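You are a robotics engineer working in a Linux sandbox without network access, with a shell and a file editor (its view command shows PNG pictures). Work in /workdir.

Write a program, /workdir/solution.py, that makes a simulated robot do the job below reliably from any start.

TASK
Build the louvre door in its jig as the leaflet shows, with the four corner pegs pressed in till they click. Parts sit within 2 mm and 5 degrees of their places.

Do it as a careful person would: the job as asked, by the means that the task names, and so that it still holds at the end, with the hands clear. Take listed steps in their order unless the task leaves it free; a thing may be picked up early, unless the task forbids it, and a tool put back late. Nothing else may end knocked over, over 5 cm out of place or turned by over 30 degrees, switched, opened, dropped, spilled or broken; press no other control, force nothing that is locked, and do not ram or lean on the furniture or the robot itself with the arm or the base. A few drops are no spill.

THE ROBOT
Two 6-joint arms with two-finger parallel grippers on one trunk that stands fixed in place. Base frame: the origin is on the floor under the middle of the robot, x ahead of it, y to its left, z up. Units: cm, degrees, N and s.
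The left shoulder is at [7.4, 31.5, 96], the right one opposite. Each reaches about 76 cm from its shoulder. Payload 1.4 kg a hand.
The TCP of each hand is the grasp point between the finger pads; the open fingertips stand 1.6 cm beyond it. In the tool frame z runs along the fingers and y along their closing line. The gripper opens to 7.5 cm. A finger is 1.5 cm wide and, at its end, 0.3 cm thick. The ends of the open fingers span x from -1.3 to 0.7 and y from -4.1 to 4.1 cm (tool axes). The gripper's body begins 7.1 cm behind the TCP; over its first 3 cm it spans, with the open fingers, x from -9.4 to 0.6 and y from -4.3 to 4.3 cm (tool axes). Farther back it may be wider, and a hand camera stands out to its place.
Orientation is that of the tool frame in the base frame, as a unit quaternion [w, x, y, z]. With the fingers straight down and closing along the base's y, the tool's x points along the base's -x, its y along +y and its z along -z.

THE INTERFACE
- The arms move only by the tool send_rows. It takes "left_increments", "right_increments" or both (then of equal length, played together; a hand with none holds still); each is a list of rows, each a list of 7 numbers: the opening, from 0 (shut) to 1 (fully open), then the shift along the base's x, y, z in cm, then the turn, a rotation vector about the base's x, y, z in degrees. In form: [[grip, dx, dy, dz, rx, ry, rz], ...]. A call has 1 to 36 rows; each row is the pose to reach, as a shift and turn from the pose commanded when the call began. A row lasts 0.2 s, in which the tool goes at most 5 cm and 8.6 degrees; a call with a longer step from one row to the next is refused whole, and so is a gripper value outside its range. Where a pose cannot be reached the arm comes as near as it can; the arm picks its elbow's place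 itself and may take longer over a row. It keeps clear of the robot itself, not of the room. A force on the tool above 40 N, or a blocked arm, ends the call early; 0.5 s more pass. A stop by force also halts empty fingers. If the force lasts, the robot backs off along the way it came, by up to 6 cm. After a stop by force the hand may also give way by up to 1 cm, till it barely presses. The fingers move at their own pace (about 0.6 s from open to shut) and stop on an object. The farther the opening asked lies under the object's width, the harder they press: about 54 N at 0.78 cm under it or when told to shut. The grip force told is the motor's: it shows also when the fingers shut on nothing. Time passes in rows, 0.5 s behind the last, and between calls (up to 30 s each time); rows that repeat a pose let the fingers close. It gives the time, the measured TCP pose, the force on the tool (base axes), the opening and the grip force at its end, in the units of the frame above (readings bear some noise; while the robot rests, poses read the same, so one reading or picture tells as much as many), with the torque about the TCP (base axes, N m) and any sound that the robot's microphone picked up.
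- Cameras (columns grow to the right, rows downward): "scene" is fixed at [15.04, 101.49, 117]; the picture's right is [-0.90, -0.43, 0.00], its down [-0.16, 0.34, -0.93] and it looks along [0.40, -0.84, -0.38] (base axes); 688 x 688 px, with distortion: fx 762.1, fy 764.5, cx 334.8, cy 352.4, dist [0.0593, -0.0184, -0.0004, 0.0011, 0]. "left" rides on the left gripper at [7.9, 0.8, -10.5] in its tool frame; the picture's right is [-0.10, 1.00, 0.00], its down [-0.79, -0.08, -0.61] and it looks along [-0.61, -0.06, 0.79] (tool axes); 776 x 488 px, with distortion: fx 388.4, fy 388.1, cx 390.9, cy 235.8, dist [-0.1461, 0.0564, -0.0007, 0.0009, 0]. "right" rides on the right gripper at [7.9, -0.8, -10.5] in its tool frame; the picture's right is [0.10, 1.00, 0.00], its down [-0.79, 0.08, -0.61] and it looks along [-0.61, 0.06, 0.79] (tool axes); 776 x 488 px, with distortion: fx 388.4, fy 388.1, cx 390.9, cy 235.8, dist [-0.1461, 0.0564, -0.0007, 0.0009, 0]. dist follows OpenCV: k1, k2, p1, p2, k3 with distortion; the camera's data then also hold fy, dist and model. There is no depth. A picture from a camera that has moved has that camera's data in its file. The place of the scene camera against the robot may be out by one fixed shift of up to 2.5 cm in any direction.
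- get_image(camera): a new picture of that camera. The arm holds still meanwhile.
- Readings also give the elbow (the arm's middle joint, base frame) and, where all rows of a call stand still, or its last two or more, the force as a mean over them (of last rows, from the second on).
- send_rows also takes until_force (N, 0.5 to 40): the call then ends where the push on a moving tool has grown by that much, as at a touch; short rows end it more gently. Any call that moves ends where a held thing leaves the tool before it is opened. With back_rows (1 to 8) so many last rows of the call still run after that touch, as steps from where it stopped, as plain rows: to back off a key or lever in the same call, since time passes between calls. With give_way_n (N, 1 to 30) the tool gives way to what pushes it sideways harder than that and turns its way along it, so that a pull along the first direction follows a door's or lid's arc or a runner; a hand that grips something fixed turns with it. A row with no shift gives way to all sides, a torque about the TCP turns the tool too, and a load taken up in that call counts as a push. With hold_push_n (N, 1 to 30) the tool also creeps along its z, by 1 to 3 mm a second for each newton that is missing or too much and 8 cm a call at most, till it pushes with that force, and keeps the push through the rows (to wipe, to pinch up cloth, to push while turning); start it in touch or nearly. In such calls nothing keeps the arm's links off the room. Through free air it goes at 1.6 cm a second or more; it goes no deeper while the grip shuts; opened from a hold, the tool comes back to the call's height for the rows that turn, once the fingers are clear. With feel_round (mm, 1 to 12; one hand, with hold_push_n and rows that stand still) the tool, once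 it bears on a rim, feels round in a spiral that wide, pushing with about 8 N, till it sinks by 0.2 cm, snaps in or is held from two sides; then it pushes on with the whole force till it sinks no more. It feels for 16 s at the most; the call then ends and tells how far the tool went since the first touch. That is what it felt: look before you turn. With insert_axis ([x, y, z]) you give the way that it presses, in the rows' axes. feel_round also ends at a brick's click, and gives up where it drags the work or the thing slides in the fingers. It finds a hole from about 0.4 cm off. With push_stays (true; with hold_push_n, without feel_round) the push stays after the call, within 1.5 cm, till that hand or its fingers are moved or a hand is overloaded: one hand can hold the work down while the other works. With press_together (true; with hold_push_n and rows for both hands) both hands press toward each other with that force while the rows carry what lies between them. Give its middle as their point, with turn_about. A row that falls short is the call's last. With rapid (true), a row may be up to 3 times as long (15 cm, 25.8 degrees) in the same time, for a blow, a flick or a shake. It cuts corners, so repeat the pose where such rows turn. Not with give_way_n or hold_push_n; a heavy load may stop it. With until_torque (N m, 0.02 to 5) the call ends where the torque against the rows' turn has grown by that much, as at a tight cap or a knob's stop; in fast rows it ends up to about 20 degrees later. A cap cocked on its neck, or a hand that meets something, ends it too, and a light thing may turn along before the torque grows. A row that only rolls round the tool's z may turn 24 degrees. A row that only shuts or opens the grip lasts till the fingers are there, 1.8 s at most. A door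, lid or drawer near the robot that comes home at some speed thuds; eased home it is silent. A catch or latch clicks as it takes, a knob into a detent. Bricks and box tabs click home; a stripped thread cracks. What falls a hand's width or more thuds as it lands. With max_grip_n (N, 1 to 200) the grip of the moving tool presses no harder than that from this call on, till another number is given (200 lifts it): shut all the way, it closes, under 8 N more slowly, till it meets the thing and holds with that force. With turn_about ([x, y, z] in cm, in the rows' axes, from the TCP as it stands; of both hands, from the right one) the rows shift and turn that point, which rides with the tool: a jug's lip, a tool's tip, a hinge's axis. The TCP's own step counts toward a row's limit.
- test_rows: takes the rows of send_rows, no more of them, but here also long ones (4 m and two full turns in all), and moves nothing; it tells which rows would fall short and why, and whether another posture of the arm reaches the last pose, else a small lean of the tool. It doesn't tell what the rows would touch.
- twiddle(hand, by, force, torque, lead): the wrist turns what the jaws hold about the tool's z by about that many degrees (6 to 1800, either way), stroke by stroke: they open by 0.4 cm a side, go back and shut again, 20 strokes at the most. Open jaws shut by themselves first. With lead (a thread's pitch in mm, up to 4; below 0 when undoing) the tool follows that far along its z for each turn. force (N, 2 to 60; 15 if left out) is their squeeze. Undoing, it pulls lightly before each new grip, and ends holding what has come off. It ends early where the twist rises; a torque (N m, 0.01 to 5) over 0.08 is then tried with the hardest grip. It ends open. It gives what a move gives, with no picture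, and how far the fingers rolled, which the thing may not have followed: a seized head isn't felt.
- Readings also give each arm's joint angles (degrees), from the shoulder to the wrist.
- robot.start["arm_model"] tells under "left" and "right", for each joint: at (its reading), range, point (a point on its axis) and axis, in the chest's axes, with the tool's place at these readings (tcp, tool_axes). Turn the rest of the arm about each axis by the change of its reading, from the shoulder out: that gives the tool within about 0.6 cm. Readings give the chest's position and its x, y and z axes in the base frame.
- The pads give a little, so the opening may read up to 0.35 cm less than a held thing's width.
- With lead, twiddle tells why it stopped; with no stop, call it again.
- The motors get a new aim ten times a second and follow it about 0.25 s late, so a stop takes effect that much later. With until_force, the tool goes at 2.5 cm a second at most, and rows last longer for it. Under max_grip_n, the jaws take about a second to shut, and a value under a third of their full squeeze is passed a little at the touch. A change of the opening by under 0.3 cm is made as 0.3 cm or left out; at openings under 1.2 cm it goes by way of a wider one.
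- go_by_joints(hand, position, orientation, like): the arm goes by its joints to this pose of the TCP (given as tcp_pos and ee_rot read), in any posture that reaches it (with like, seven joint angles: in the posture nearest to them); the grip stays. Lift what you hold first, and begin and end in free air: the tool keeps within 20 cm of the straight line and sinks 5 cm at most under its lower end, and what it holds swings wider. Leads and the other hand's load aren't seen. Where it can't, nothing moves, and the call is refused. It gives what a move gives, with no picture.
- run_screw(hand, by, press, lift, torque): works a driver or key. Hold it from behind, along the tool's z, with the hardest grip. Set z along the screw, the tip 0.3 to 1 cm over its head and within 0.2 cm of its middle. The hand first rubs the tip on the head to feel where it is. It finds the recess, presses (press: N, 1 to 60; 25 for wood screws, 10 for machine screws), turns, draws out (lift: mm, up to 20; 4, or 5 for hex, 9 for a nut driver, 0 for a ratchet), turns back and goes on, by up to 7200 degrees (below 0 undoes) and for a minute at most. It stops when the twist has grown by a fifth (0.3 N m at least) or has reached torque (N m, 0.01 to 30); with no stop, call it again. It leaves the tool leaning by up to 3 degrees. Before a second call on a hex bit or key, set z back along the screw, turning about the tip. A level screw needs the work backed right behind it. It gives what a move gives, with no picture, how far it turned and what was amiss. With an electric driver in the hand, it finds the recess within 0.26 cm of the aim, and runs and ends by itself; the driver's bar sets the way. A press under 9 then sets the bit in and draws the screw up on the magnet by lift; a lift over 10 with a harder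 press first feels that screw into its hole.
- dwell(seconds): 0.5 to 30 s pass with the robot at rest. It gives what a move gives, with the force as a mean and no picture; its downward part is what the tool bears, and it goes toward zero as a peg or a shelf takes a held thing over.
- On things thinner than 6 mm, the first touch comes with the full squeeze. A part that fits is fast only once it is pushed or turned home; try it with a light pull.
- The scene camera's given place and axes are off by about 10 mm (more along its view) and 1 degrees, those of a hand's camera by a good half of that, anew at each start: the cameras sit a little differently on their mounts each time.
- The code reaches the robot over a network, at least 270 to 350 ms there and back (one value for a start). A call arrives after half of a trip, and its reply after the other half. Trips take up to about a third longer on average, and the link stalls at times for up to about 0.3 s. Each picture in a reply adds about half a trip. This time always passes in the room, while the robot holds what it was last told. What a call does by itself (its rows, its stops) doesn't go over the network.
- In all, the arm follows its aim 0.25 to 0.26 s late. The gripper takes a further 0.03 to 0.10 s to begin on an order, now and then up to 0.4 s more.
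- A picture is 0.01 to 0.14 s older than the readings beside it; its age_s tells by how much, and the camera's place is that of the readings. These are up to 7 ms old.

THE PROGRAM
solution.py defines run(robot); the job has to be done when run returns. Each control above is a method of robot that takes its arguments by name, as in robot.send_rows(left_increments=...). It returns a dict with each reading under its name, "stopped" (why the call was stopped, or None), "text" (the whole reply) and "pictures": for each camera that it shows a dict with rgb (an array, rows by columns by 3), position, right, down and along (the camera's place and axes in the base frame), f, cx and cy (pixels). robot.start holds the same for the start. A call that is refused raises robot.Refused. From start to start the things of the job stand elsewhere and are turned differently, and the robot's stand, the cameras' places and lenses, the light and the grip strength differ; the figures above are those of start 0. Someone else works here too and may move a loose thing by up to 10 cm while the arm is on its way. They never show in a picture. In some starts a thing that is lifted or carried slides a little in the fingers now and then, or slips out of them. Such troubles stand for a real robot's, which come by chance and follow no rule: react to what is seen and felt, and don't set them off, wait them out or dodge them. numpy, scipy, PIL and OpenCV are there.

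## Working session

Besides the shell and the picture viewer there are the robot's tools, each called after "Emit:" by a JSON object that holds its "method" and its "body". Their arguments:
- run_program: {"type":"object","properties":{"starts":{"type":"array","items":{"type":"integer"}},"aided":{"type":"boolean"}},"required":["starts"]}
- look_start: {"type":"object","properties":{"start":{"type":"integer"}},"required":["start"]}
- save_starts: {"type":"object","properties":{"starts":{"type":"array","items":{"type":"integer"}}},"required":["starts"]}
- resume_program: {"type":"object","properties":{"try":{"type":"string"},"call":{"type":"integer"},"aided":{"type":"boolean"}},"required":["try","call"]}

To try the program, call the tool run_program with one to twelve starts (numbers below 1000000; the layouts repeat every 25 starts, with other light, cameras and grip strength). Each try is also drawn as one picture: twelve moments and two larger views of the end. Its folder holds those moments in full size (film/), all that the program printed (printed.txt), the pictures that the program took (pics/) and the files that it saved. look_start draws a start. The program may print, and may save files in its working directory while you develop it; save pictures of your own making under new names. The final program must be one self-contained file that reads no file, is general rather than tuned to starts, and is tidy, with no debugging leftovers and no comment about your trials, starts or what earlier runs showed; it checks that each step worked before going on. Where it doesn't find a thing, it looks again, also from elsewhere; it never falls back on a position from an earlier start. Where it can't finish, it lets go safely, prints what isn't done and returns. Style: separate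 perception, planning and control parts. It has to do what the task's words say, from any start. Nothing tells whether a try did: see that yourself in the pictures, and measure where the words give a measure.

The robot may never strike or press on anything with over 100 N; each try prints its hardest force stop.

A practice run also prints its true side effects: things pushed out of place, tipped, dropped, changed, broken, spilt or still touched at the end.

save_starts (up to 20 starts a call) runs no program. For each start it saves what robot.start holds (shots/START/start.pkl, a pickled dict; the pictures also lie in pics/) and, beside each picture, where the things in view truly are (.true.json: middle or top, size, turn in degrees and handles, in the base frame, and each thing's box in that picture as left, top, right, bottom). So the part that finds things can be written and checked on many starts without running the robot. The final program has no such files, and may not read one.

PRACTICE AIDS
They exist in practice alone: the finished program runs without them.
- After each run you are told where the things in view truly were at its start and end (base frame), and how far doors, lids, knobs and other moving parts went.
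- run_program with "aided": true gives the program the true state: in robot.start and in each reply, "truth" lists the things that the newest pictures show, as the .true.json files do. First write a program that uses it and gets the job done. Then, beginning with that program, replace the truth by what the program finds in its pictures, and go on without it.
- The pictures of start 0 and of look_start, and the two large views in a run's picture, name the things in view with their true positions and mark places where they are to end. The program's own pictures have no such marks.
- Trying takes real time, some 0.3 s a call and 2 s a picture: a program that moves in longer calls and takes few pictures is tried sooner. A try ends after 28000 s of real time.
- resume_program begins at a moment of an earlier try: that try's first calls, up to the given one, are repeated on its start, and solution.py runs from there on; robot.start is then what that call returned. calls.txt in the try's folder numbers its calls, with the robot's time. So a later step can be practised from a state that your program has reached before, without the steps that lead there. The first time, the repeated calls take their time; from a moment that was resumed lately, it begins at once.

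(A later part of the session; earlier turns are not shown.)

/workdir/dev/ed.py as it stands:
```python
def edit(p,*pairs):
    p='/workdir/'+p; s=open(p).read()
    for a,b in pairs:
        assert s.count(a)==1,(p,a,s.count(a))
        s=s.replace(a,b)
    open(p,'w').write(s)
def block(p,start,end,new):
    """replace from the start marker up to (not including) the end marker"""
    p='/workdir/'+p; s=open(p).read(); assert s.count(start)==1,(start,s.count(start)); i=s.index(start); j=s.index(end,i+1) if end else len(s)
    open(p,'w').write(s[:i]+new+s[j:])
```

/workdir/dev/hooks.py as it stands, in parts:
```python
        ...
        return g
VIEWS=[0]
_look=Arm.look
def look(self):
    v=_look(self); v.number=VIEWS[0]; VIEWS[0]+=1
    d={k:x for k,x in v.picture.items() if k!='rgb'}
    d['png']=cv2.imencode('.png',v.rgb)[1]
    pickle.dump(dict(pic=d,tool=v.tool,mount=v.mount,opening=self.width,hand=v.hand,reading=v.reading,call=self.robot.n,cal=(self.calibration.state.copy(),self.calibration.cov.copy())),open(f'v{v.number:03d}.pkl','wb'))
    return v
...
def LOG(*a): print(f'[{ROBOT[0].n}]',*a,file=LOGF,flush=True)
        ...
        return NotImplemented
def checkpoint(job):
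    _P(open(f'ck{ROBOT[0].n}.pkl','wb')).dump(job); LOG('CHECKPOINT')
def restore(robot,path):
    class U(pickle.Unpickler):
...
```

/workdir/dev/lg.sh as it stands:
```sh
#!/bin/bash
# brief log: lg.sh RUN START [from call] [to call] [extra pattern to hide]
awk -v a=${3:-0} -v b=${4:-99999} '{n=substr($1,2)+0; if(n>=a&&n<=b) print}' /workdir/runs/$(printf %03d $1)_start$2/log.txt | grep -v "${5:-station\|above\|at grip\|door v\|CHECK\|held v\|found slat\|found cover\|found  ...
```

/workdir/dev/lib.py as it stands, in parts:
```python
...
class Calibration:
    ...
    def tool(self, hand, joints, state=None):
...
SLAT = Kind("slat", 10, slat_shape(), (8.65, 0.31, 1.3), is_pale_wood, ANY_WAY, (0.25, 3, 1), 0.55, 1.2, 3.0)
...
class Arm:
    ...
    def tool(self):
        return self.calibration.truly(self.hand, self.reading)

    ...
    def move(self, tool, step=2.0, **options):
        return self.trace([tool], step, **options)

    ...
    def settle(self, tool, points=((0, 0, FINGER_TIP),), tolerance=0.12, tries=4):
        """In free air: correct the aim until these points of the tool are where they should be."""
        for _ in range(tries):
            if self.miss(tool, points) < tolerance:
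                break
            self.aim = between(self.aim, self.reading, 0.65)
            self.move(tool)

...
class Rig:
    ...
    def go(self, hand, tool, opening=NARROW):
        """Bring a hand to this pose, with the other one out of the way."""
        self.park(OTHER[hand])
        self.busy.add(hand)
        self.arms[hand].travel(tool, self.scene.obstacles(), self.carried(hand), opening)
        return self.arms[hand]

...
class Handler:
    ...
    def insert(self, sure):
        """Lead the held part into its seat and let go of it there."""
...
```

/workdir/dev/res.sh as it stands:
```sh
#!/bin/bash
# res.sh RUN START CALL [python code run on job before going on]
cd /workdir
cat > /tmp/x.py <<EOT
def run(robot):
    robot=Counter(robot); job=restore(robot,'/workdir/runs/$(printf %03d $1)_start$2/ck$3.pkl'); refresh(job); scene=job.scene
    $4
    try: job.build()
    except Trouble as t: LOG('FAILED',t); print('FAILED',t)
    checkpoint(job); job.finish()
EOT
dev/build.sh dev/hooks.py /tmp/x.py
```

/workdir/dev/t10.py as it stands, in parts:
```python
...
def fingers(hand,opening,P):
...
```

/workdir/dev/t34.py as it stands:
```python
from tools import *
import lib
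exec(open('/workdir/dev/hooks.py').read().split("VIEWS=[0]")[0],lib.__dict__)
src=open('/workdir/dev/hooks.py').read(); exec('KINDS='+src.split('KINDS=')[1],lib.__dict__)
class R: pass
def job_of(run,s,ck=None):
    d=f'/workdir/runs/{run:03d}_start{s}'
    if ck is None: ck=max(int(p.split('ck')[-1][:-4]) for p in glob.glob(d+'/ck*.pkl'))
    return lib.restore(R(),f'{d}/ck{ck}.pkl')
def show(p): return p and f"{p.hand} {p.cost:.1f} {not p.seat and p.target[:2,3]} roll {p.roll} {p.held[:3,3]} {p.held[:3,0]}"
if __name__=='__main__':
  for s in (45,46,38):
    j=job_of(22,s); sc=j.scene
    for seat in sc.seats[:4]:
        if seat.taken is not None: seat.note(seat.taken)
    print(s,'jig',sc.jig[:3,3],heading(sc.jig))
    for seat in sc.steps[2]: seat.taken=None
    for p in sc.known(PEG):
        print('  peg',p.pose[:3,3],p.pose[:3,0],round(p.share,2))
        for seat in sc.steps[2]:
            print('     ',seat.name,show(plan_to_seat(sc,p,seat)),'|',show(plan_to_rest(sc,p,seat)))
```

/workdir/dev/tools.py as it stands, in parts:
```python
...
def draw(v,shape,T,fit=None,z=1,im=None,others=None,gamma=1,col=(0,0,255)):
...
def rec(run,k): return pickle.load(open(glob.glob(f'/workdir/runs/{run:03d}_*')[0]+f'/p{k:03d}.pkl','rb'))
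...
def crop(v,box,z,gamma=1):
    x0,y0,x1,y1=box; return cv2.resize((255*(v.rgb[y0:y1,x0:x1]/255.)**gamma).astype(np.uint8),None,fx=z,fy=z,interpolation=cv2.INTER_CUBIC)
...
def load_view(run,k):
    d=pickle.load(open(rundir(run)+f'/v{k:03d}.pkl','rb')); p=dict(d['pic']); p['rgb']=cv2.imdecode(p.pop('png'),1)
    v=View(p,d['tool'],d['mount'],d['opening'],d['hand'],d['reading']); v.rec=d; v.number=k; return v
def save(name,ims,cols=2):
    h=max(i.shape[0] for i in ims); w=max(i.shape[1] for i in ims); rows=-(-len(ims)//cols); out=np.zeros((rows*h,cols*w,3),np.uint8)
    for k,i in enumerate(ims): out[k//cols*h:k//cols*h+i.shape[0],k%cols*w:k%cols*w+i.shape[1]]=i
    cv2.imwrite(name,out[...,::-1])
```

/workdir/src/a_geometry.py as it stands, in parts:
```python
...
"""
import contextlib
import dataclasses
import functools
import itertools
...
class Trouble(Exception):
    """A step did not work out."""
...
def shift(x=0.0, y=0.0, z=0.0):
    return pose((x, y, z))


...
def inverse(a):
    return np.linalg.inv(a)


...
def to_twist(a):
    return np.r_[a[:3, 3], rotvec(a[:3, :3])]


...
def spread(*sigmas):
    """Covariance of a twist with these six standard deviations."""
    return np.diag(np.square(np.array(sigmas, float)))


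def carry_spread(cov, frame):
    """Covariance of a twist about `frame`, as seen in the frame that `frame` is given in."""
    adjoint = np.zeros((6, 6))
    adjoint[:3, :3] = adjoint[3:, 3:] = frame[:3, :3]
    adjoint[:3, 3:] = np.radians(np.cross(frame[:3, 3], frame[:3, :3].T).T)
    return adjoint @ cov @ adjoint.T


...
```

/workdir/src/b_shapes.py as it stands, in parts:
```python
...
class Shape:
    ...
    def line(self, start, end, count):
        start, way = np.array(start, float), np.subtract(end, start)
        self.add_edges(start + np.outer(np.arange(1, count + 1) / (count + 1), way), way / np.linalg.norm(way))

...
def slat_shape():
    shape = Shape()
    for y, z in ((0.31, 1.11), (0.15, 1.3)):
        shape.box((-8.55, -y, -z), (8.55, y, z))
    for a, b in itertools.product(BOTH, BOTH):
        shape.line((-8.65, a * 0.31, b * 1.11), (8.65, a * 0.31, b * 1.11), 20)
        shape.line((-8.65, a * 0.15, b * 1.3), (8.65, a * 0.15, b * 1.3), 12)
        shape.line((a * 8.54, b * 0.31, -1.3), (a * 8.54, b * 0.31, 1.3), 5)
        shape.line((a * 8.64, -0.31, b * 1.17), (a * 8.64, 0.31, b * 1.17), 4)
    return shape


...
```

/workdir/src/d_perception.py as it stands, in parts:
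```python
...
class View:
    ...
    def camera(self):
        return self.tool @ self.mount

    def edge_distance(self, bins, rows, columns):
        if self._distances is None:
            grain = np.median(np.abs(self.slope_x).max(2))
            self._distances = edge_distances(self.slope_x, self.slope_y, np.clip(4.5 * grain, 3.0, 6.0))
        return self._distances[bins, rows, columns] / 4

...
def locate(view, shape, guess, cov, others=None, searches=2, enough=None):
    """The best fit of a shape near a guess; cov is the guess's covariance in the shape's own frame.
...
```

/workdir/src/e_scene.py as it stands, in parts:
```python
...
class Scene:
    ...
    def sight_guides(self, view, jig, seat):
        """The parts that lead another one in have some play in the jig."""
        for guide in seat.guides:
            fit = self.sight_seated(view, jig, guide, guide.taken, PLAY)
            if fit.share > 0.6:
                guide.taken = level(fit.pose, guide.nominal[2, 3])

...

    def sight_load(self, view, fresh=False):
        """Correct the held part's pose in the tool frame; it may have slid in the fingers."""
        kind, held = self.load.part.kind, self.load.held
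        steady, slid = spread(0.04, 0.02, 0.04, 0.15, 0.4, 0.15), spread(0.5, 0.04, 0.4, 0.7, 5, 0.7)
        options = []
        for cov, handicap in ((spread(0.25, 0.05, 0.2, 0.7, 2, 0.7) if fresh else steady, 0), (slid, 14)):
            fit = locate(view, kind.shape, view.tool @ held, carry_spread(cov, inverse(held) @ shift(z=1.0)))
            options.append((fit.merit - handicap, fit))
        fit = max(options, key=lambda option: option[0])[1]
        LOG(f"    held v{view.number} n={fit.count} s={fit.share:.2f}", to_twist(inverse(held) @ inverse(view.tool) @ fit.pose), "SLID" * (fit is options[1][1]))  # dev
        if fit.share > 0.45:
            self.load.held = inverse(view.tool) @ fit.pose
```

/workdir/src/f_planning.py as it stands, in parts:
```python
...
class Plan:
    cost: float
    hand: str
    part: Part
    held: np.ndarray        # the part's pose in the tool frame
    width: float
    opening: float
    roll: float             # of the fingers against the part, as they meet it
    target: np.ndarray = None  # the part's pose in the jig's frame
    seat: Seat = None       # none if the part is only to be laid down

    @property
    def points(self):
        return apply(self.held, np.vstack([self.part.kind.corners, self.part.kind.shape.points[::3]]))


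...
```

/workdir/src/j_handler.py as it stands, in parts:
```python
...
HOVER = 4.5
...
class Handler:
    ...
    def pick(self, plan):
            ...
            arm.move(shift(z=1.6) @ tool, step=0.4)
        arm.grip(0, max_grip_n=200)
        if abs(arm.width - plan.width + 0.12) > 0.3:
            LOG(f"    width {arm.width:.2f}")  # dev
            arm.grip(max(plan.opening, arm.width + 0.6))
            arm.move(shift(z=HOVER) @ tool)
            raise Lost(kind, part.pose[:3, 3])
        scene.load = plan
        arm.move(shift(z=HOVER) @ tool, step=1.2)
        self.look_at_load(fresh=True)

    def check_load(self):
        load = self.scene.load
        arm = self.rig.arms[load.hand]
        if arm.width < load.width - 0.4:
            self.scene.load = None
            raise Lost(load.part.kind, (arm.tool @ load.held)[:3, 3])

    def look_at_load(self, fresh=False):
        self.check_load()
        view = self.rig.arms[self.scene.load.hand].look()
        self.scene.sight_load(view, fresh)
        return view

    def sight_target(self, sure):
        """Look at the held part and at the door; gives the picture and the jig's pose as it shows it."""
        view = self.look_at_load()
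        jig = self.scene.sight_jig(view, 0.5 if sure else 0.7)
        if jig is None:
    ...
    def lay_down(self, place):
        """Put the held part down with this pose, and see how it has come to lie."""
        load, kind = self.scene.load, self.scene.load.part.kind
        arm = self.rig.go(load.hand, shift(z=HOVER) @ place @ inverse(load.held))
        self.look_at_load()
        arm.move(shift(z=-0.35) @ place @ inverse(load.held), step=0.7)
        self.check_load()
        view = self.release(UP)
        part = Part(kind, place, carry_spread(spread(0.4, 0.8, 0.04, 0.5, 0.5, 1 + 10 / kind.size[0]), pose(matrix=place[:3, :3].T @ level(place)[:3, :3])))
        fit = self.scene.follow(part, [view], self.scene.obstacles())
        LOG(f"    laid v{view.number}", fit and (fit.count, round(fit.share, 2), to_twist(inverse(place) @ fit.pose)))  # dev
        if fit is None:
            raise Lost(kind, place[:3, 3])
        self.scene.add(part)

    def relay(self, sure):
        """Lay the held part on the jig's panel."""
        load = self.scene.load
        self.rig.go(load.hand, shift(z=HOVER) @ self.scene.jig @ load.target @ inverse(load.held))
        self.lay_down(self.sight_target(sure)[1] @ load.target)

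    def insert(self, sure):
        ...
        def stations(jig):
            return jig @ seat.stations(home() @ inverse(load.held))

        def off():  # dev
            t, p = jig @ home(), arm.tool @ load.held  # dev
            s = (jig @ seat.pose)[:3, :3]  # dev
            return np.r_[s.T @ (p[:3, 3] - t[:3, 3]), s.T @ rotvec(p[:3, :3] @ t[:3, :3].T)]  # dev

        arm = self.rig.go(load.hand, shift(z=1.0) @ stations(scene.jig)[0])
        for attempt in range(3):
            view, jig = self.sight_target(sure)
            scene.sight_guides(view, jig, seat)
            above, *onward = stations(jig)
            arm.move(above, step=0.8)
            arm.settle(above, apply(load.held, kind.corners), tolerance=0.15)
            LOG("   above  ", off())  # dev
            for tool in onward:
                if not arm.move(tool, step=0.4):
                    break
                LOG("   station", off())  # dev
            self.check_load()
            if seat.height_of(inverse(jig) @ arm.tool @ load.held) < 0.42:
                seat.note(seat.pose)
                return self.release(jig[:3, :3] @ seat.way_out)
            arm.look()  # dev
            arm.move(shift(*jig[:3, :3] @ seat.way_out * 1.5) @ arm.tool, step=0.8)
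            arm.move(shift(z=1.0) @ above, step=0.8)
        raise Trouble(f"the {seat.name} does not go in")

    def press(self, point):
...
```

View /tmp/a.png

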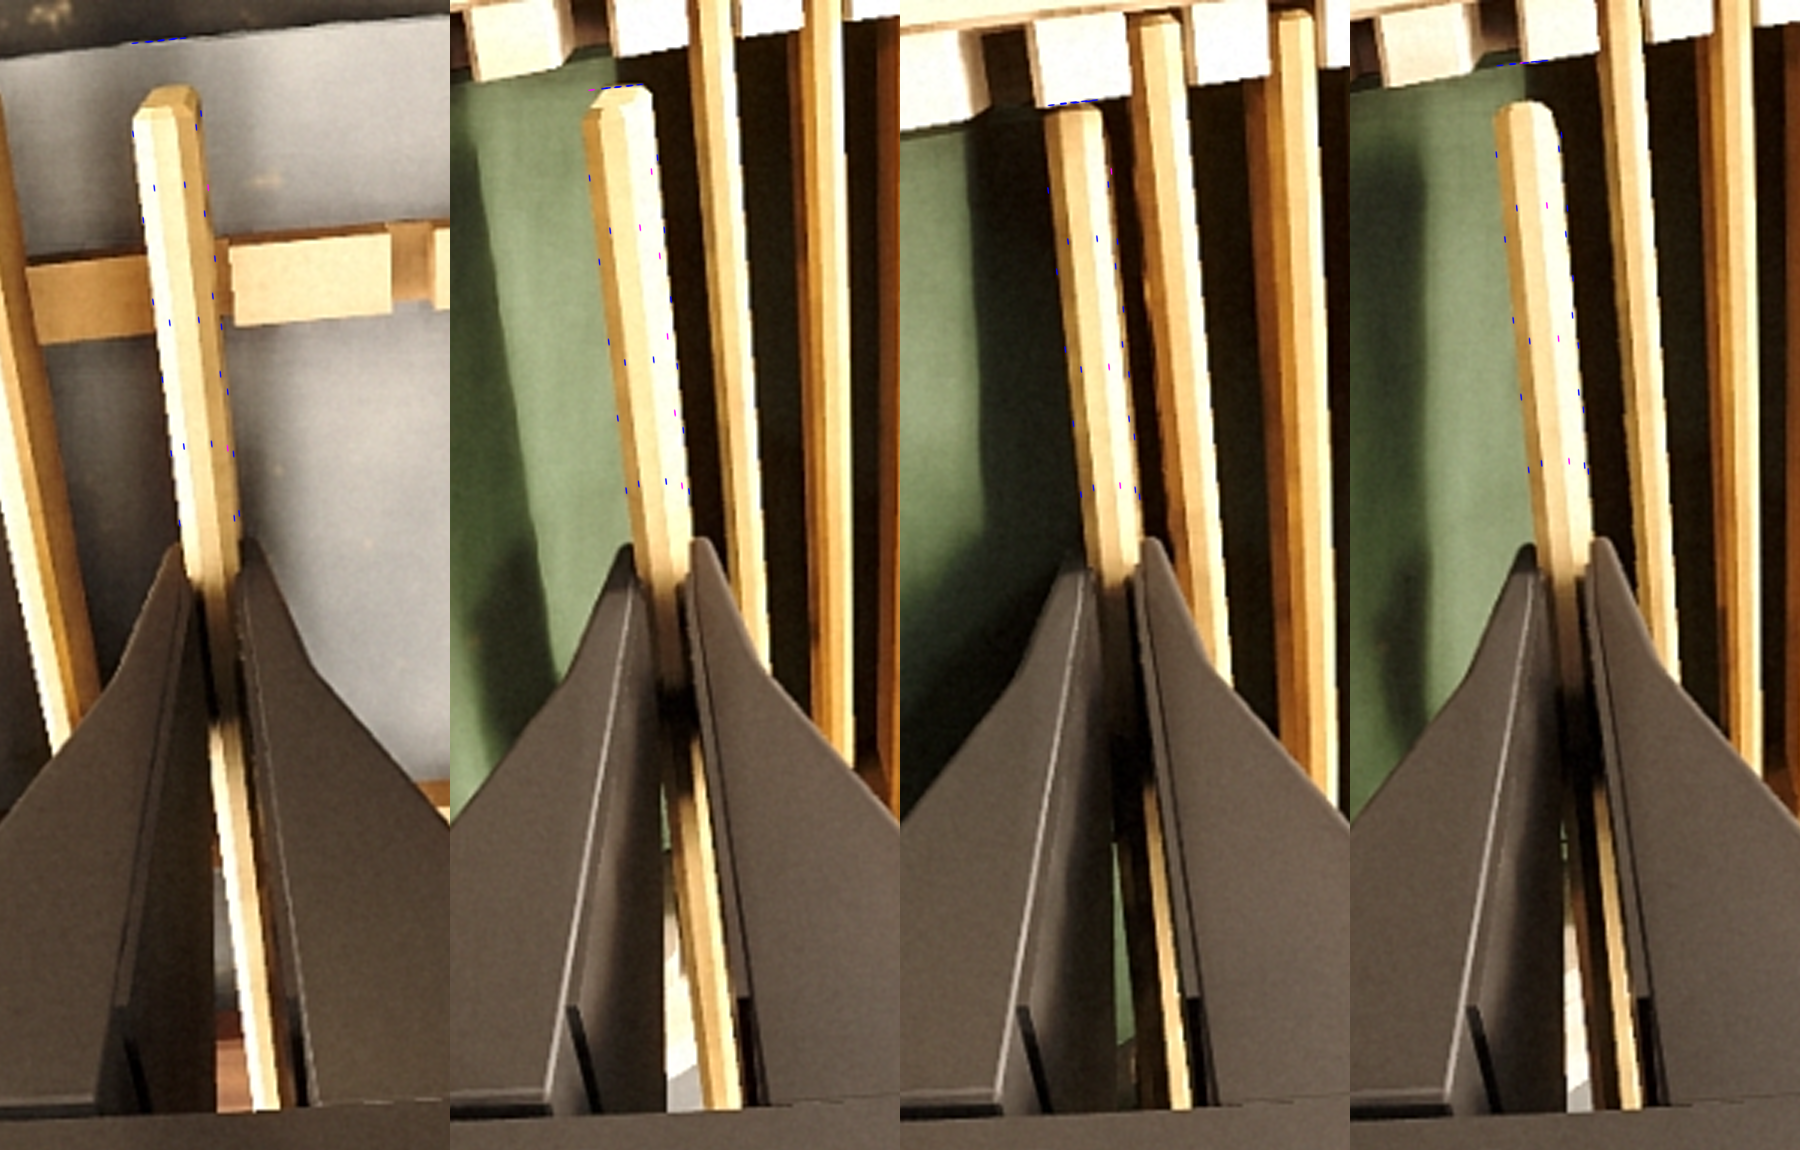

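```bash
cd /workdir && grep "held v" runs/027_start45/log.txt | sed -n 1,44p | cut -c1-120; python3 - <<'E'
import sys; sys.path.insert(0,'/workdir/dev')
from t34 import *
v=load_view((27,45),94); a=crop(v,(350,15,410,65),16); v=load_view((27,45),93); b=crop(v,(350,15,410,65),16)
save('/tmp/a.png',[a,b],2)
E
```

```text
[214]     held v19 n=18 s=0.90 [ 0.   -0.   -0.08 -0.07 -0.02 -0.05] 
[216]     held v20 n=20 s=1.00 [-0.   -0.01 -0.   -0.01  0.    0.  ] 
[218]     held v21 n=20 s=1.00 [-0.   -0.   -0.01 -0.01  0.    0.  ] 
[232]     held v24 n=17 s=0.77 [ 0.01  0.03 -0.07  0.01 -0.1  -0.09] 
[234]     held v25 n=19 s=0.86 [-0.   -0.    0.   -0.    0.1   0.03] 
[245]     held v27 n=16 s=0.73 [ 0.   -0.    0.   -0.    0.15  0.05] 
[280]     held v32 n=21 s=0.78 [ 0.13 -0.02 -0.17  0.01 -0.71  0.11] 
[282]     held v33 n=14 s=1.00 [ 0.01 -0.   -0.    0.    0.02 -0.  ] 
[284]     held v34 n=14 s=1.00 [ 0.   -0.   -0.    0.    0.02 -0.  ] 
[296]     held v37 n=7 s=0.39 [-0.04 -0.02 -0.12 -0.02 -0.12  0.05] 
[299]     held v38 n=9 s=0.53 [-0.    0.   -0.03  0.   -0.02 -0.  ] 
[332]     held v43 n=20 s=1.00 [-0.    0.09 -0.1   0.08  0.03 -0.06] 
[334]     held v44 n=20 s=1.00 [ 0.    0.   -0.01  0.01 -0.    0.  ] 
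[336]     held v45 n=20 s=1.00 [ 0.    0.   -0.01  0.01 -0.    0.  ] 
[349]     held v48 n=17 s=0.94 [ 0.01 -0.01 -0.04 -0.   -0.25  0.02] 
[352]     held v49 n=17 s=0.94 [ 0.   -0.    0.   -0.   -0.03  0.  ] 
[384]     held v54 n=16 s=0.94 [-0.    0.   -0.1   0.   -0.92 -0.04] 
[386]     held v55 n=17 s=1.00 [-0.01 -0.   -0.   -0.   -0.05 -0.  ] 
[388]     held v56 n=17 s=1.00 [-0.   -0.   -0.   -0.   -0.04 -0.  ] 
[401]     held v59 n=9 s=0.50 [ 0.07  0.   -0.17  0.    0.3  -0.08] 
[404]     held v60 n=16 s=0.89 [ 0.    0.   -0.01  0.   -0.16 -0.01] 
[440]     held v65 n=29 s=0.94 [-0.01 -0.   -0.01 -0.47 -0.4   0.19] 
[443]     held v66 n=17 s=0.55 [-0.02  0.01 -0.01  0.02  0.07 -0.03] 
[461]     held v69 n=28 s=0.90 [-0.1   0.   -0.03 -0.48 -0.08  0.15] 
[464]     held v70 n=16 s=0.53 [-0.01  0.01 -0.    0.02  0.01 -0.04] 
[484]     held v73 n=24 s=0.80 [-0.04 -0.01  0.02 -0.36 -0.46  0.04] 
[487]     held v74 n=19 s=0.63 [-0.02  0.01 -0.01  0.02  0.06 -0.03] 
[505]     held v77 n=25 s=0.83 [-0.07 -0.01 -0.05 -0.1   0.38  0.06] 
[508]     held v78 n=22 s=0.73 [-0.01  0.01  0.    0.01 -0.04 -0.02] 
[527]     held v81 n=25 s=0.83 [-0.12 -0.01 -0.03 -0.19  0.15 -0.11] 
[530]     held v82 n=17 s=0.57 [-0.01  0.01 -0.   -0.    0.02 -0.01] 
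[549]     held v85 n=26 s=0.87 [-0.07 -0.   -0.05  0.14  0.35  0.11] 
[552]     held v86 n=21 s=0.70 [-0.01  0.01 -0.   -0.   -0.07 -0.03] 
[571]     held v89 n=26 s=0.87 [-0.23 -0.01  0.13  0.04 -1.88  0.11] 
[574]     held v90 n=21 s=0.70 [ 0.    0.   -0.    0.01 -0.01 -0.01] 
[592]     held v93 n=30 s=0.91 [-0.39 -0.02  0.04 -0.42 -1.2   0.02] 
[595]     held v94 n=20 s=0.61 [ 0.01  0.01 -0.    0.03 -0.01 -0.02] 
[605]     held v96 n=26 s=0.87 [ 0.22 -0.01 -0.01 -0.4  -0.94 -0.62] SLID
[616]     held v98 n=25 s=0.81 [ 0.09  0.    0.   -0.01 -0.07 -0.01] 
[628]     held v100 n=19 s=0.61 [ 0.   -0.    0.   -0.01  0.01 -0.  ] 
[638]     held v102 n=25 s=0.81 [ 0.05 -0.    0.01 -0.01 -0.09 -0.  ] 
[649]     held v104 n=25 s=0.81 [-0.02 -0.    0.01 -0.01 -0.08 -0.  ] 
[662]     held v106 n=26 s=0.84 [ 0.02 -0.    0.01 -0.01 -0.11 -0.  ] 
[674]     held v108 n=25 s=0.81 [ 0.01 -0.    0.01 -0.01 -0.08  0.  ] 
```

View /tmp/a.png

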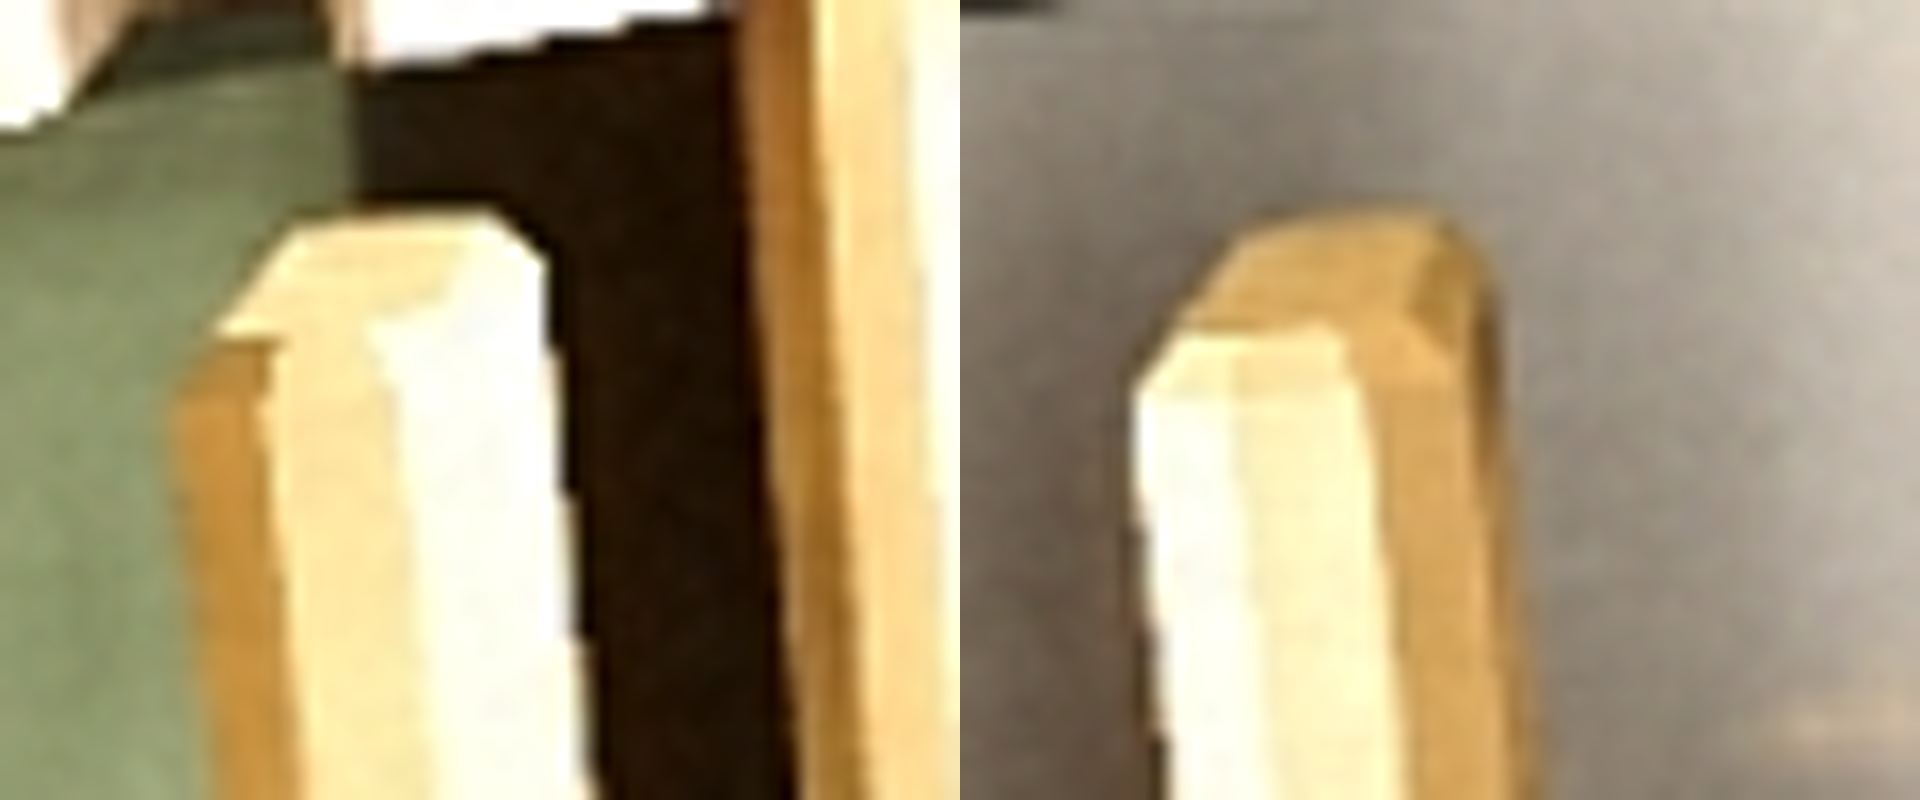

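```bash
cd /workdir && python3 - <<'E'
import sys; sys.path.insert(0,'dev')
from ed import *
edit('src/a_geometry.py',("import contextlib\n","import contextlib\nimport copy\n"))
edit('src/b_shapes.py',("shape.line((a * 8.64, -0.31, b * 1.17), (a * 8.64, 0.31, b * 1.17), 4)","shape.line((a * 8.65, -0.22, b * 1.18), (a * 8.65, 0.22, b * 1.18), 6)"))
edit('src/d_perception.py',('''    def edge_distance(self, bins''','''    def in_common(self, other):
        """This picture with only the edges that the other one shows, too: those of what rides with the camera."""
        view = copy.copy(self)
        weaker = (other.slope_x ** 2 + other.slope_y ** 2 - self.slope_x ** 2 - self.slope_y ** 2).sum(2, keepdims=True) < 0
        view.slope_x, view.slope_y = np.where(weaker, other.slope_x, self.slope_x), np.where(weaker, other.slope_y, self.slope_y)
        view._distances = None
        return view

    def edge_distance(self, bins'''))
block('src/e_scene.py','''    def sight_load(self, view, fresh=False):''',None,'''    def sight_load(self, view):
        """Correct the held part's pose in the tool frame; tells whether it has slid in the fingers."""
        kind, held = self.load.part.kind, self.load.held
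        steady, slid = (locate(view, kind.shape, view.tool @ held, carry_spread(cov, inverse(held) @ shift(z=1.0)), enough=0.5)
                        for cov in (spread(0.1, 0.04, 0.1, 0.5, 0.6, 0.5), spread(0.5, 0.04, 0.5, 0.7, 7, 0.7)))
        fit = slid if slid.merit > steady.merit + 5 + 0.1 * slid.count else steady
        LOG(f"    held v{view.number} n={fit.count} s={fit.share:.2f} gain {slid.merit - steady.merit:.0f}", to_twist(inverse(held) @ inverse(view.tool) @ fit.pose), "SLID" * (fit is slid))  # dev
        if fit.share > 0.4:
            self.load.held = inverse(view.tool) @ fit.pose
        return fit is slid
''')
edit('src/j_handler.py',('''        arm.move(shift(z=HOVER) @ tool, step=1.2)
        self.look_at_load(fresh=True)
''','''        arm.move(shift(z=HOVER) @ tool, step=1.2)
        self.check_load()
'''),
('''    def look_at_load(self, fresh=False):
        self.check_load()
        view = self.rig.arms[self.scene.load.hand].look()
        self.scene.sight_load(view, fresh)
        return view

    def sight_target(self, sure):
        """Look at the held part and at the door; gives the picture and the jig's pose as it shows it."""
        view = self.look_at_load()
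''','''    def carry(self, tool):
        """Bring the held part to this pose of the tool, and see how it sits in the fingers; gives a picture from there."""
        scene, load = self.scene, self.scene.load
        arm = self.rig.go(load.hand, shift(0.5, 0.5, 0.7) @ tool)
        before = arm.look()
        arm.move(tool)
        view = arm.look()
        self.check_load()
        load.has_slid |= scene.sight_load(view.in_common(before))
        return view

    def sight_target(self, tool, sure):
        """Look at the held part and at the door from this pose; gives the picture and the jig's pose as it shows it."""
        view = self.carry(tool)
'''),
('''        arm = self.rig.go(load.hand, shift(z=HOVER) @ place @ inverse(load.held))
        self.look_at_load()
        arm.move(shift(z=-0.35) @ place @ inverse(load.held), step=0.7)
''','''        arm = self.rig.go(load.hand, shift(z=HOVER / 2) @ place @ inverse(load.held))
        arm.settle(shift(z=HOVER / 2) @ place @ inverse(load.held))
        arm.move(shift(z=-0.35) @ place @ inverse(load.held), step=0.7)
'''),
('''        self.rig.go(load.hand, shift(z=HOVER) @ self.scene.jig @ load.target @ inverse(load.held))
        self.lay_down(self.sight_target(sure)[1] @ load.target)
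''','''        _, jig = self.sight_target(shift(z=HOVER) @ self.scene.jig @ load.target @ inverse(load.held), sure)
        self.lay_down(jig @ load.target)

    def put_back(self):
        """Put the held part down where it was taken."""
        load = self.scene.load
        self.carry(shift(z=HOVER) @ load.part.pose @ inverse(load.held))
        self.lay_down(load.part.pose)
'''),
('''        arm = self.rig.go(load.hand, shift(z=1.0) @ stations(scene.jig)[0])
        for attempt in range(3):
            view, jig = self.sight_target(sure)
            scene.sight_guides(view, jig, seat)
            above, *onward = stations(jig)
''','''        arm = self.rig.arms[load.hand]
        for _ in range(2):
            view, jig = self.sight_target(shift(z=1.0) @ stations(scene.jig)[0], sure)
            scene.sight_guides(view, jig, seat)
            above, *onward = path = stations(jig)
            if load.has_slid and (kind is SLAT or not all(map(arm.reaches, path))):
                break
'''),
('''            arm.move(shift(z=1.0) @ above, step=0.8)
        raise Trouble(f"the {seat.name} does not go in")''','''            arm.move(shift(z=1.0) @ above, step=0.8)
        self.put_back()
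        raise Trouble(f"the {seat.name} does not go in")'''))
edit('src/f_planning.py',("    seat: Seat = None       # none if the part is only to be laid down\n","    seat: Seat = None       # none if the part is only to be laid down\n    has_slid: bool = False\n"))
edit('dev/hooks.py',("call=self.robot.n,","call=self.robot.n,load=LOADS[0] and LOADS[0].load and LOADS[0].load.held,"),("VIEWS=[0]\n","VIEWS=[0]; LOADS=[None]\n"),("def checkpoint(job):\n","def checkpoint(job):\n    LOADS[0]=job.scene\n"))
E
grep -n "LOADS" dev/hooks.py | cut -c1-80; sed -i 's/^def checkpoint(job):\n    LOADS/XX/' dev/hooks.py; ls runs/027_start45/ck*; dev/res.sh 27 45 584 ""; python3 dev/chk.py
```

```text
18:VIEWS=[0]; LOADS=[None]
24:    pickle.dump(dict(pic=d,tool=v.tool,mount=v.mount,opening=self.width,hand=
44:    LOADS[0]=job.scene
runs/027_start45/ck170.pkl
runs/027_start45/ck272.pkl
runs/027_start45/ck325.pkl
runs/027_start45/ck376.pkl
runs/027_start45/ck432.pkl
runs/027_start45/ck453.pkl
runs/027_start45/ck475.pkl
runs/027_start45/ck497.pkl
runs/027_start45/ck519.pkl
runs/027_start45/ck540.pkl
runs/027_start45/ck563.pkl
runs/027_start45/ck584.pkl
runs/027_start45/ck758.pkl
```

Emit:
{"method": "resume_program", "body": {"try": "027_start45", "call": 584, "aided": true}}

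```text
start 45: the program ran to its end; ended at 1323 s after 113 calls; force stops 0; side effects: none; picture: runs/028_start45/film.png
truly, at the start (base frame, cm): louvre jig middle [37.5, 9.0, 75.8], turned -90.0 degrees; left slotted stile middle [37.0, -11.1, 76.3], turned -88.0 degrees; lapped rail middle [37.4, -24.1, 76.3], turned 2.0 degrees; cover strip middle [38.7, 54.8, 76.0], turned -91.0 degrees; right slotted stile middle [37.2, -17.5, 76.3], turned -88.0 degrees; lapped rail middle [37.6, -30.5, 76.3], turned 2.0 degrees; cover strip middle [38.6, 49.0, 76.0], turned -91.0 degrees; louvre slat middle [24.3, 37.4, 76.4], turned -91.0 degrees; louvre slat middle [27.4, 37.3, 76.4], turned -91.0 degrees; louvre slat middle [30.5, 37.3, 76.4], turned -91.0 degrees; louvre slat middle [33.6, 37.2, 76.4], turned -91.0 degrees; louvre slat middle [36.7, 37.1, 76.4], turned -91.0 degrees; louvre slat middle [39.8, 37.0, 76.4], turned -91.0 degrees; louvre slat middle [42.9, 37.0, 76.4], turned -91.0 degrees; louvre slat middle [46.0, 36.9, 76.4], turned -91.0 degrees; louvre slat middle [49.1, 36.8, 76.4], turned -91.0 degrees
truly, at the end (base frame, cm): louvre jig middle [37.5, 9.0, 75.8], turned -90.0 degrees; left slotted stile middle [37.5, 18.7, 78.0], turned -90.0 degrees; lapped rail middle [24.8, 9.0, 78.0], turned 90.0 degrees; cover strip middle [37.5, -0.7, 79.4], turned -90.0 degrees; right slotted stile middle [37.5, -0.7, 78.0], turned -90.0 degrees; lapped rail middle [50.2, 9.0, 78.0], turned -90.0 degrees; cover strip middle [37.5, 18.7, 79.4], turned -90.0 degrees; louvre slat middle [46.5, 8.9, 78.2], turned 90.0 degrees; louvre slat middle [44.5, 9.0, 78.2], turned 90.0 degrees; louvre slat middle [42.5, 9.1, 78.2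], turned 90.0 degrees; louvre slat middle [40.5, 9.0, 78.2], turned 90.0 degrees; louvre slat middle [38.5, 9.0, 78.2], turned 90.0 degrees; louvre slat middle [36.5, 9.0, 78.2], turned 90.0 degrees; louvre slat middle [34.5, 9.0, 78.2], turned 90.0 degrees; louvre slat middle [32.5, 9.0, 78.2], turned 90.0 degrees; louvre slat middle [30.5, 9.0, 78.2], turned 90.0 degrees
```

```bash
cd /workdir && dev/lg.sh 28 45 0 99999 'CHECK\|door v' | head -100
```

```text
[584] == slat 8 left cost 0.3 to seat [46.25 37.04 76.59] roll 0 held [-3. 0. 1.5] [-1. 0. -0.09]
[587] part v0 (93, 0.86, ([ 0.03, 0.17, -0.07, -0.04, 0.04, 0.2 ]))
[589] at grip [-0.03 0.07 0.02 -0.16 -0.28 -0.17]
[596] held v2 n=25 s=0.74 gain 3 [-0.21 -0. -0.02 -0.16 0.13 -0.01] 
[597] above [-0.13 -0.05 3.92 0.06 4. -0. ]
[598] station [-0.08 -0.13 2.72 -0.6 3.79 -0.16]
[599] station [ 0.4 -0.22 2.69 -0.38 4.45 0.13]
[600] station [ 0.27 -0.19 1.68 -0.25 0.68 -0.12]
[601] station [ 0.13 -0.19 0.97 -0.39 -0.17 -0.14]
[602] station [ 0.23 -0.2 -0.14 -0.53 -0.41 -0.06]
[606] RESULT slat 8 v3 (63, 0.95, ([-0.03, 0.01, 0.02, 0.65, -0.06, -0.02]), (0.03))
[606] == slat 9 left cost 0.3 to seat [49.37 36.96 76.59] roll 0 held [-3. 0. 1.5] [-1. 0. -0.09]
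[609] part v4 (89, 0.82, ([ 0.02, 0.18, -0.06, 0. , 0.06, 0.2 ]))
[611] at grip [ 0.07 -0.1 -0.02 -0.15 -0.3 0.53]
[618] held v6 n=25 s=0.71 gain 3 [-0.18 0.01 -0.01 -0.16 -0.18 0.08] 
[619] above [-0.11 0.04 3.92 0.11 4.14 -0.08]
[620] station [-0.17 -0.11 2.69 -0.35 3.94 -0.24]
[621] station [ 0.35 -0.17 2.69 -0.48 4.43 0. ]
[622] station [ 0.19 -0.12 1.74 -0.26 0.68 0. ]
[623] station [ 0.14 -0.17 0.99 -0.42 -0.36 0.02]
[624] station [ 0.16 -0.18 -0.15 -0.5 -0.5 0.05]
[628] RESULT slat 9 v7 (72, 0.96, ([-0.03, -0. , 0.01, 0.13, -0.06, -0.02]), (0.02))
[628] == slat 10 left cost 0.3 to seat [52.51 36.85 76.59] roll 0 held [-3. 0. 1.5] [-1. 0. -0.09]
[631] part v8 (96, 0.88, ([ 0. , 0.2 , -0.06, -0.02, 0.12, 0.27]))
[633] at grip [ 0.16 -0.06 -0.07 -0.18 -0.3 0.08]
[640] held v10 n=26 s=0.74 gain 6 [-0.22 0. -0.02 -0.3 -0.06 0.07] 
[642] above [-0.17 -0.01 3.96 0.08 3.87 0.02]
[643] station [-0.23 -0.14 2.72 -0.34 3.92 -0.14]
[644] station [ 0.26 -0.11 2.8 -0.29 4.44 0.03]
[645] station [ 0.31 -0.22 1.76 -0.06 0.49 0.14]
[646] station [ 0.06 -0.15 1.09 -0.54 -0.16 -0.08]
[647] station [ 0.16 -0.21 0.09 -0.55 -0.62 0.2 ]
[651] RESULT slat 10 v11 (84, 0.97, ([-0.04, 0. , 0.02, 0.74, -0.07, -0. ]), (0.03))
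[651] == left cover strip left cost 2.4 to seat [38.88 49.25 76.63] roll 0 held [-4.47 0. 2.16] [ 0.98 -0. -0.17]
[653] part v12 (55, 0.98, ([-0.05, 0.14, -0.07, 0.09, 0.05, 0.06]))
[656] at grip [ 0.11 -0.03 0.09 0.13 0.15 -0.23]
[662] held v14 n=39 s=0.91 gain -2 [ 0.07 -0.06 0.03 -0.01 0.23 0.3 ] 
[666] above [ -0.04 0.04 1.74 -18.2 0.06 0.08]
[667] station [ 0.08 0.06 0.78 -17.84 -0.38 0.11]
[668] station [ 0.17 0.51 0.71 -18.75 -0.29 0.15]
[669] station [ 0.31 0.25 0.48 -9.76 -0.46 -0.04]
[670] station [ 0.33 0.1 0.26 -0.64 -0.56 -0.07]
[671] station [ 0.35 0.07 0.2 -0.28 -0.78 -0.15]
[675] RESULT left cover strip v15 (47, 0.89, ([ 0.09, 0.04, -0.06, 0.03, -0.57, 0.05]), (0.05))
[675] == right cover strip left cost 2.1 to seat [39.12 55.05 76.74] roll 0 held [-4.51 0. 1.72] [ 1. -0. -0.09]
[677] part v16 (56, 1.0, ([-0.05, 0.04, -0.1 , 0.09, 0.05, 0.13]))
[680] at grip [-0.03 -0. -0.03 0.01 0.07 0.14]
[686] held v18 n=23 s=0.77 gain 1 [ 0.19 0.03 -0.02 -0.01 0.12 -0.03] 
[687] above [ 0.05 0.1 1.81 -17.79 -0.08 -0.18]
[688] station [ 0.08 0.11 0.82 -17.79 -0.08 -0.18]
[689] station [ 0.35 0.45 0.69 -18.58 -0.45 0.15]
[690] station [ 0.26 0.23 0.44 -9.77 -0.53 0.32]
[691] station [ 0.29 0.11 0.1 -0.35 -0.49 0.21]
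[692] station [ 0.31 0.06 0.05 -0.35 -0.49 0.21]
[696] RESULT right cover strip v19 (52, 0.91, ([ 0.02, -0.06, -0.01, 0.22, -0.47, -0. ]), (0.08))
```

View /workdir/runs/028_start45/film.png

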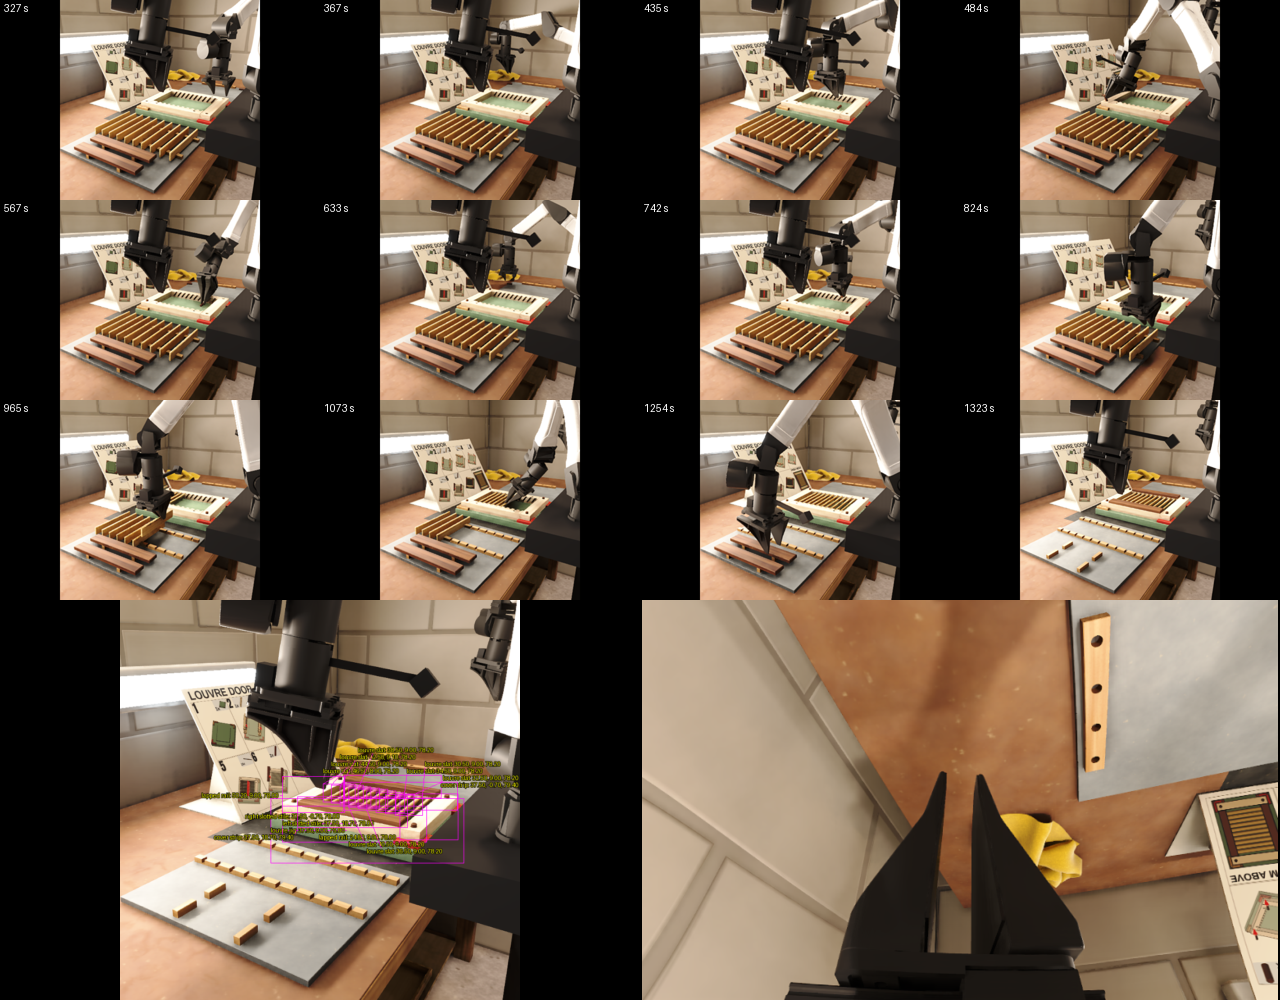

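```bash
cd /workdir && dev/lg.sh 27 45 432 565 'CHECK\|door v\|part v\|at grip\|==' | awk '/station/{n++; if(n%5==2||n%5==0)print; next} /held/{print}' | head -30; cat > dev/t44.py <<'E'
from t34 import *
run=(28,45); ims=[]
for k in (2,6,10):
    v=load_view(run,k); u=v.in_common(load_view(run,k-1)); held=v.rec['load']
    f=locate(u,SLAT.shape,v.tool@held,carry_spread(spread(.1,.04,.1,.5,.6,.5),inverse(held)@shift(z=1.)))
    print(k,f.count,round(f.share,2),to_twist(inverse(held)@inverse(v.tool)@f.pose))
    ims.append(draw(v,SLAT.shape,v.tool@held,None,z=10)[0:800,3400:4200]); ims.append(draw(v,SLAT.shape,f.pose,f,z=10)[0:800,3400:4200])
save('/tmp/a.png',ims[:4],2)
E
python3 dev/t44.py
```

```text
[440] held v65 n=29 s=0.94 [-0.01 -0. -0.01 -0.47 -0.4 0.19] 
[443] held v66 n=17 s=0.55 [-0.02 0.01 -0.01 0.02 0.07 -0.03] 
[446] station [ 0.37 -0.15 2.7 -0.32 4.32 0.21]
[449] station [ 0.19 -0.23 -0.22 -0.07 -0.14 0.18]
[461] held v69 n=28 s=0.90 [-0.1 0. -0.03 -0.48 -0.08 0.15] 
[464] held v70 n=16 s=0.53 [-0.01 0.01 -0. 0.02 0.01 -0.04] 
[468] station [ 0.36 -0.15 2.67 -0.28 4.42 0.06]
[471] station [ 0.18 -0.19 -0.19 0.1 -0.21 0.06]
[484] held v73 n=24 s=0.80 [-0.04 -0.01 0.02 -0.36 -0.46 0.04] 
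[487] held v74 n=19 s=0.63 [-0.02 0.01 -0.01 0.02 0.06 -0.03] 
[490] station [ 0.4 -0.18 2.88 -0.01 4.69 0.24]
[493] station [ 0.18 -0.17 -0.14 0.06 -0.28 0.21]
[505] held v77 n=25 s=0.83 [-0.07 -0.01 -0.05 -0.1 0.38 0.06] 
[508] held v78 n=22 s=0.73 [-0.01 0.01 0. 0.01 -0.04 -0.02] 
[512] station [ 0.33 -0.21 2.76 -0.48 4.16 0.41]
[515] station [ 0.05 -0.18 -0.18 -0.48 -0.45 -0.03]
[527] held v81 n=25 s=0.83 [-0.12 -0.01 -0.03 -0.19 0.15 -0.11] 
[530] held v82 n=17 s=0.57 [-0.01 0.01 -0. -0. 0.02 -0.01] 
[533] station [ 0.36 -0.19 2.78 -0.13 4.07 0.17]
[536] station [ 0.18 -0.18 -0.12 -0.39 -0.19 -0.09]
[549] held v85 n=26 s=0.87 [-0.07 -0. -0.05 0.14 0.35 0.11] 
[552] held v86 n=21 s=0.70 [-0.01 0.01 -0. -0. -0.07 -0.03] 
[556] station [ 0.36 -0.17 2.73 -0.34 4.21 -0.06]
[559] station [ 0.13 -0.19 -0.22 -0.52 -0.24 0.04]
2 24 0.71 [-0.21 -0.   -0.02 -0.16  0.13 -0.01]
6 25 0.71 [-0.18  0.01 -0.01 -0.16 -0.18  0.08]
10 26 0.74 [-0.22  0.   -0.02 -0.3  -0.07  0.07]
```

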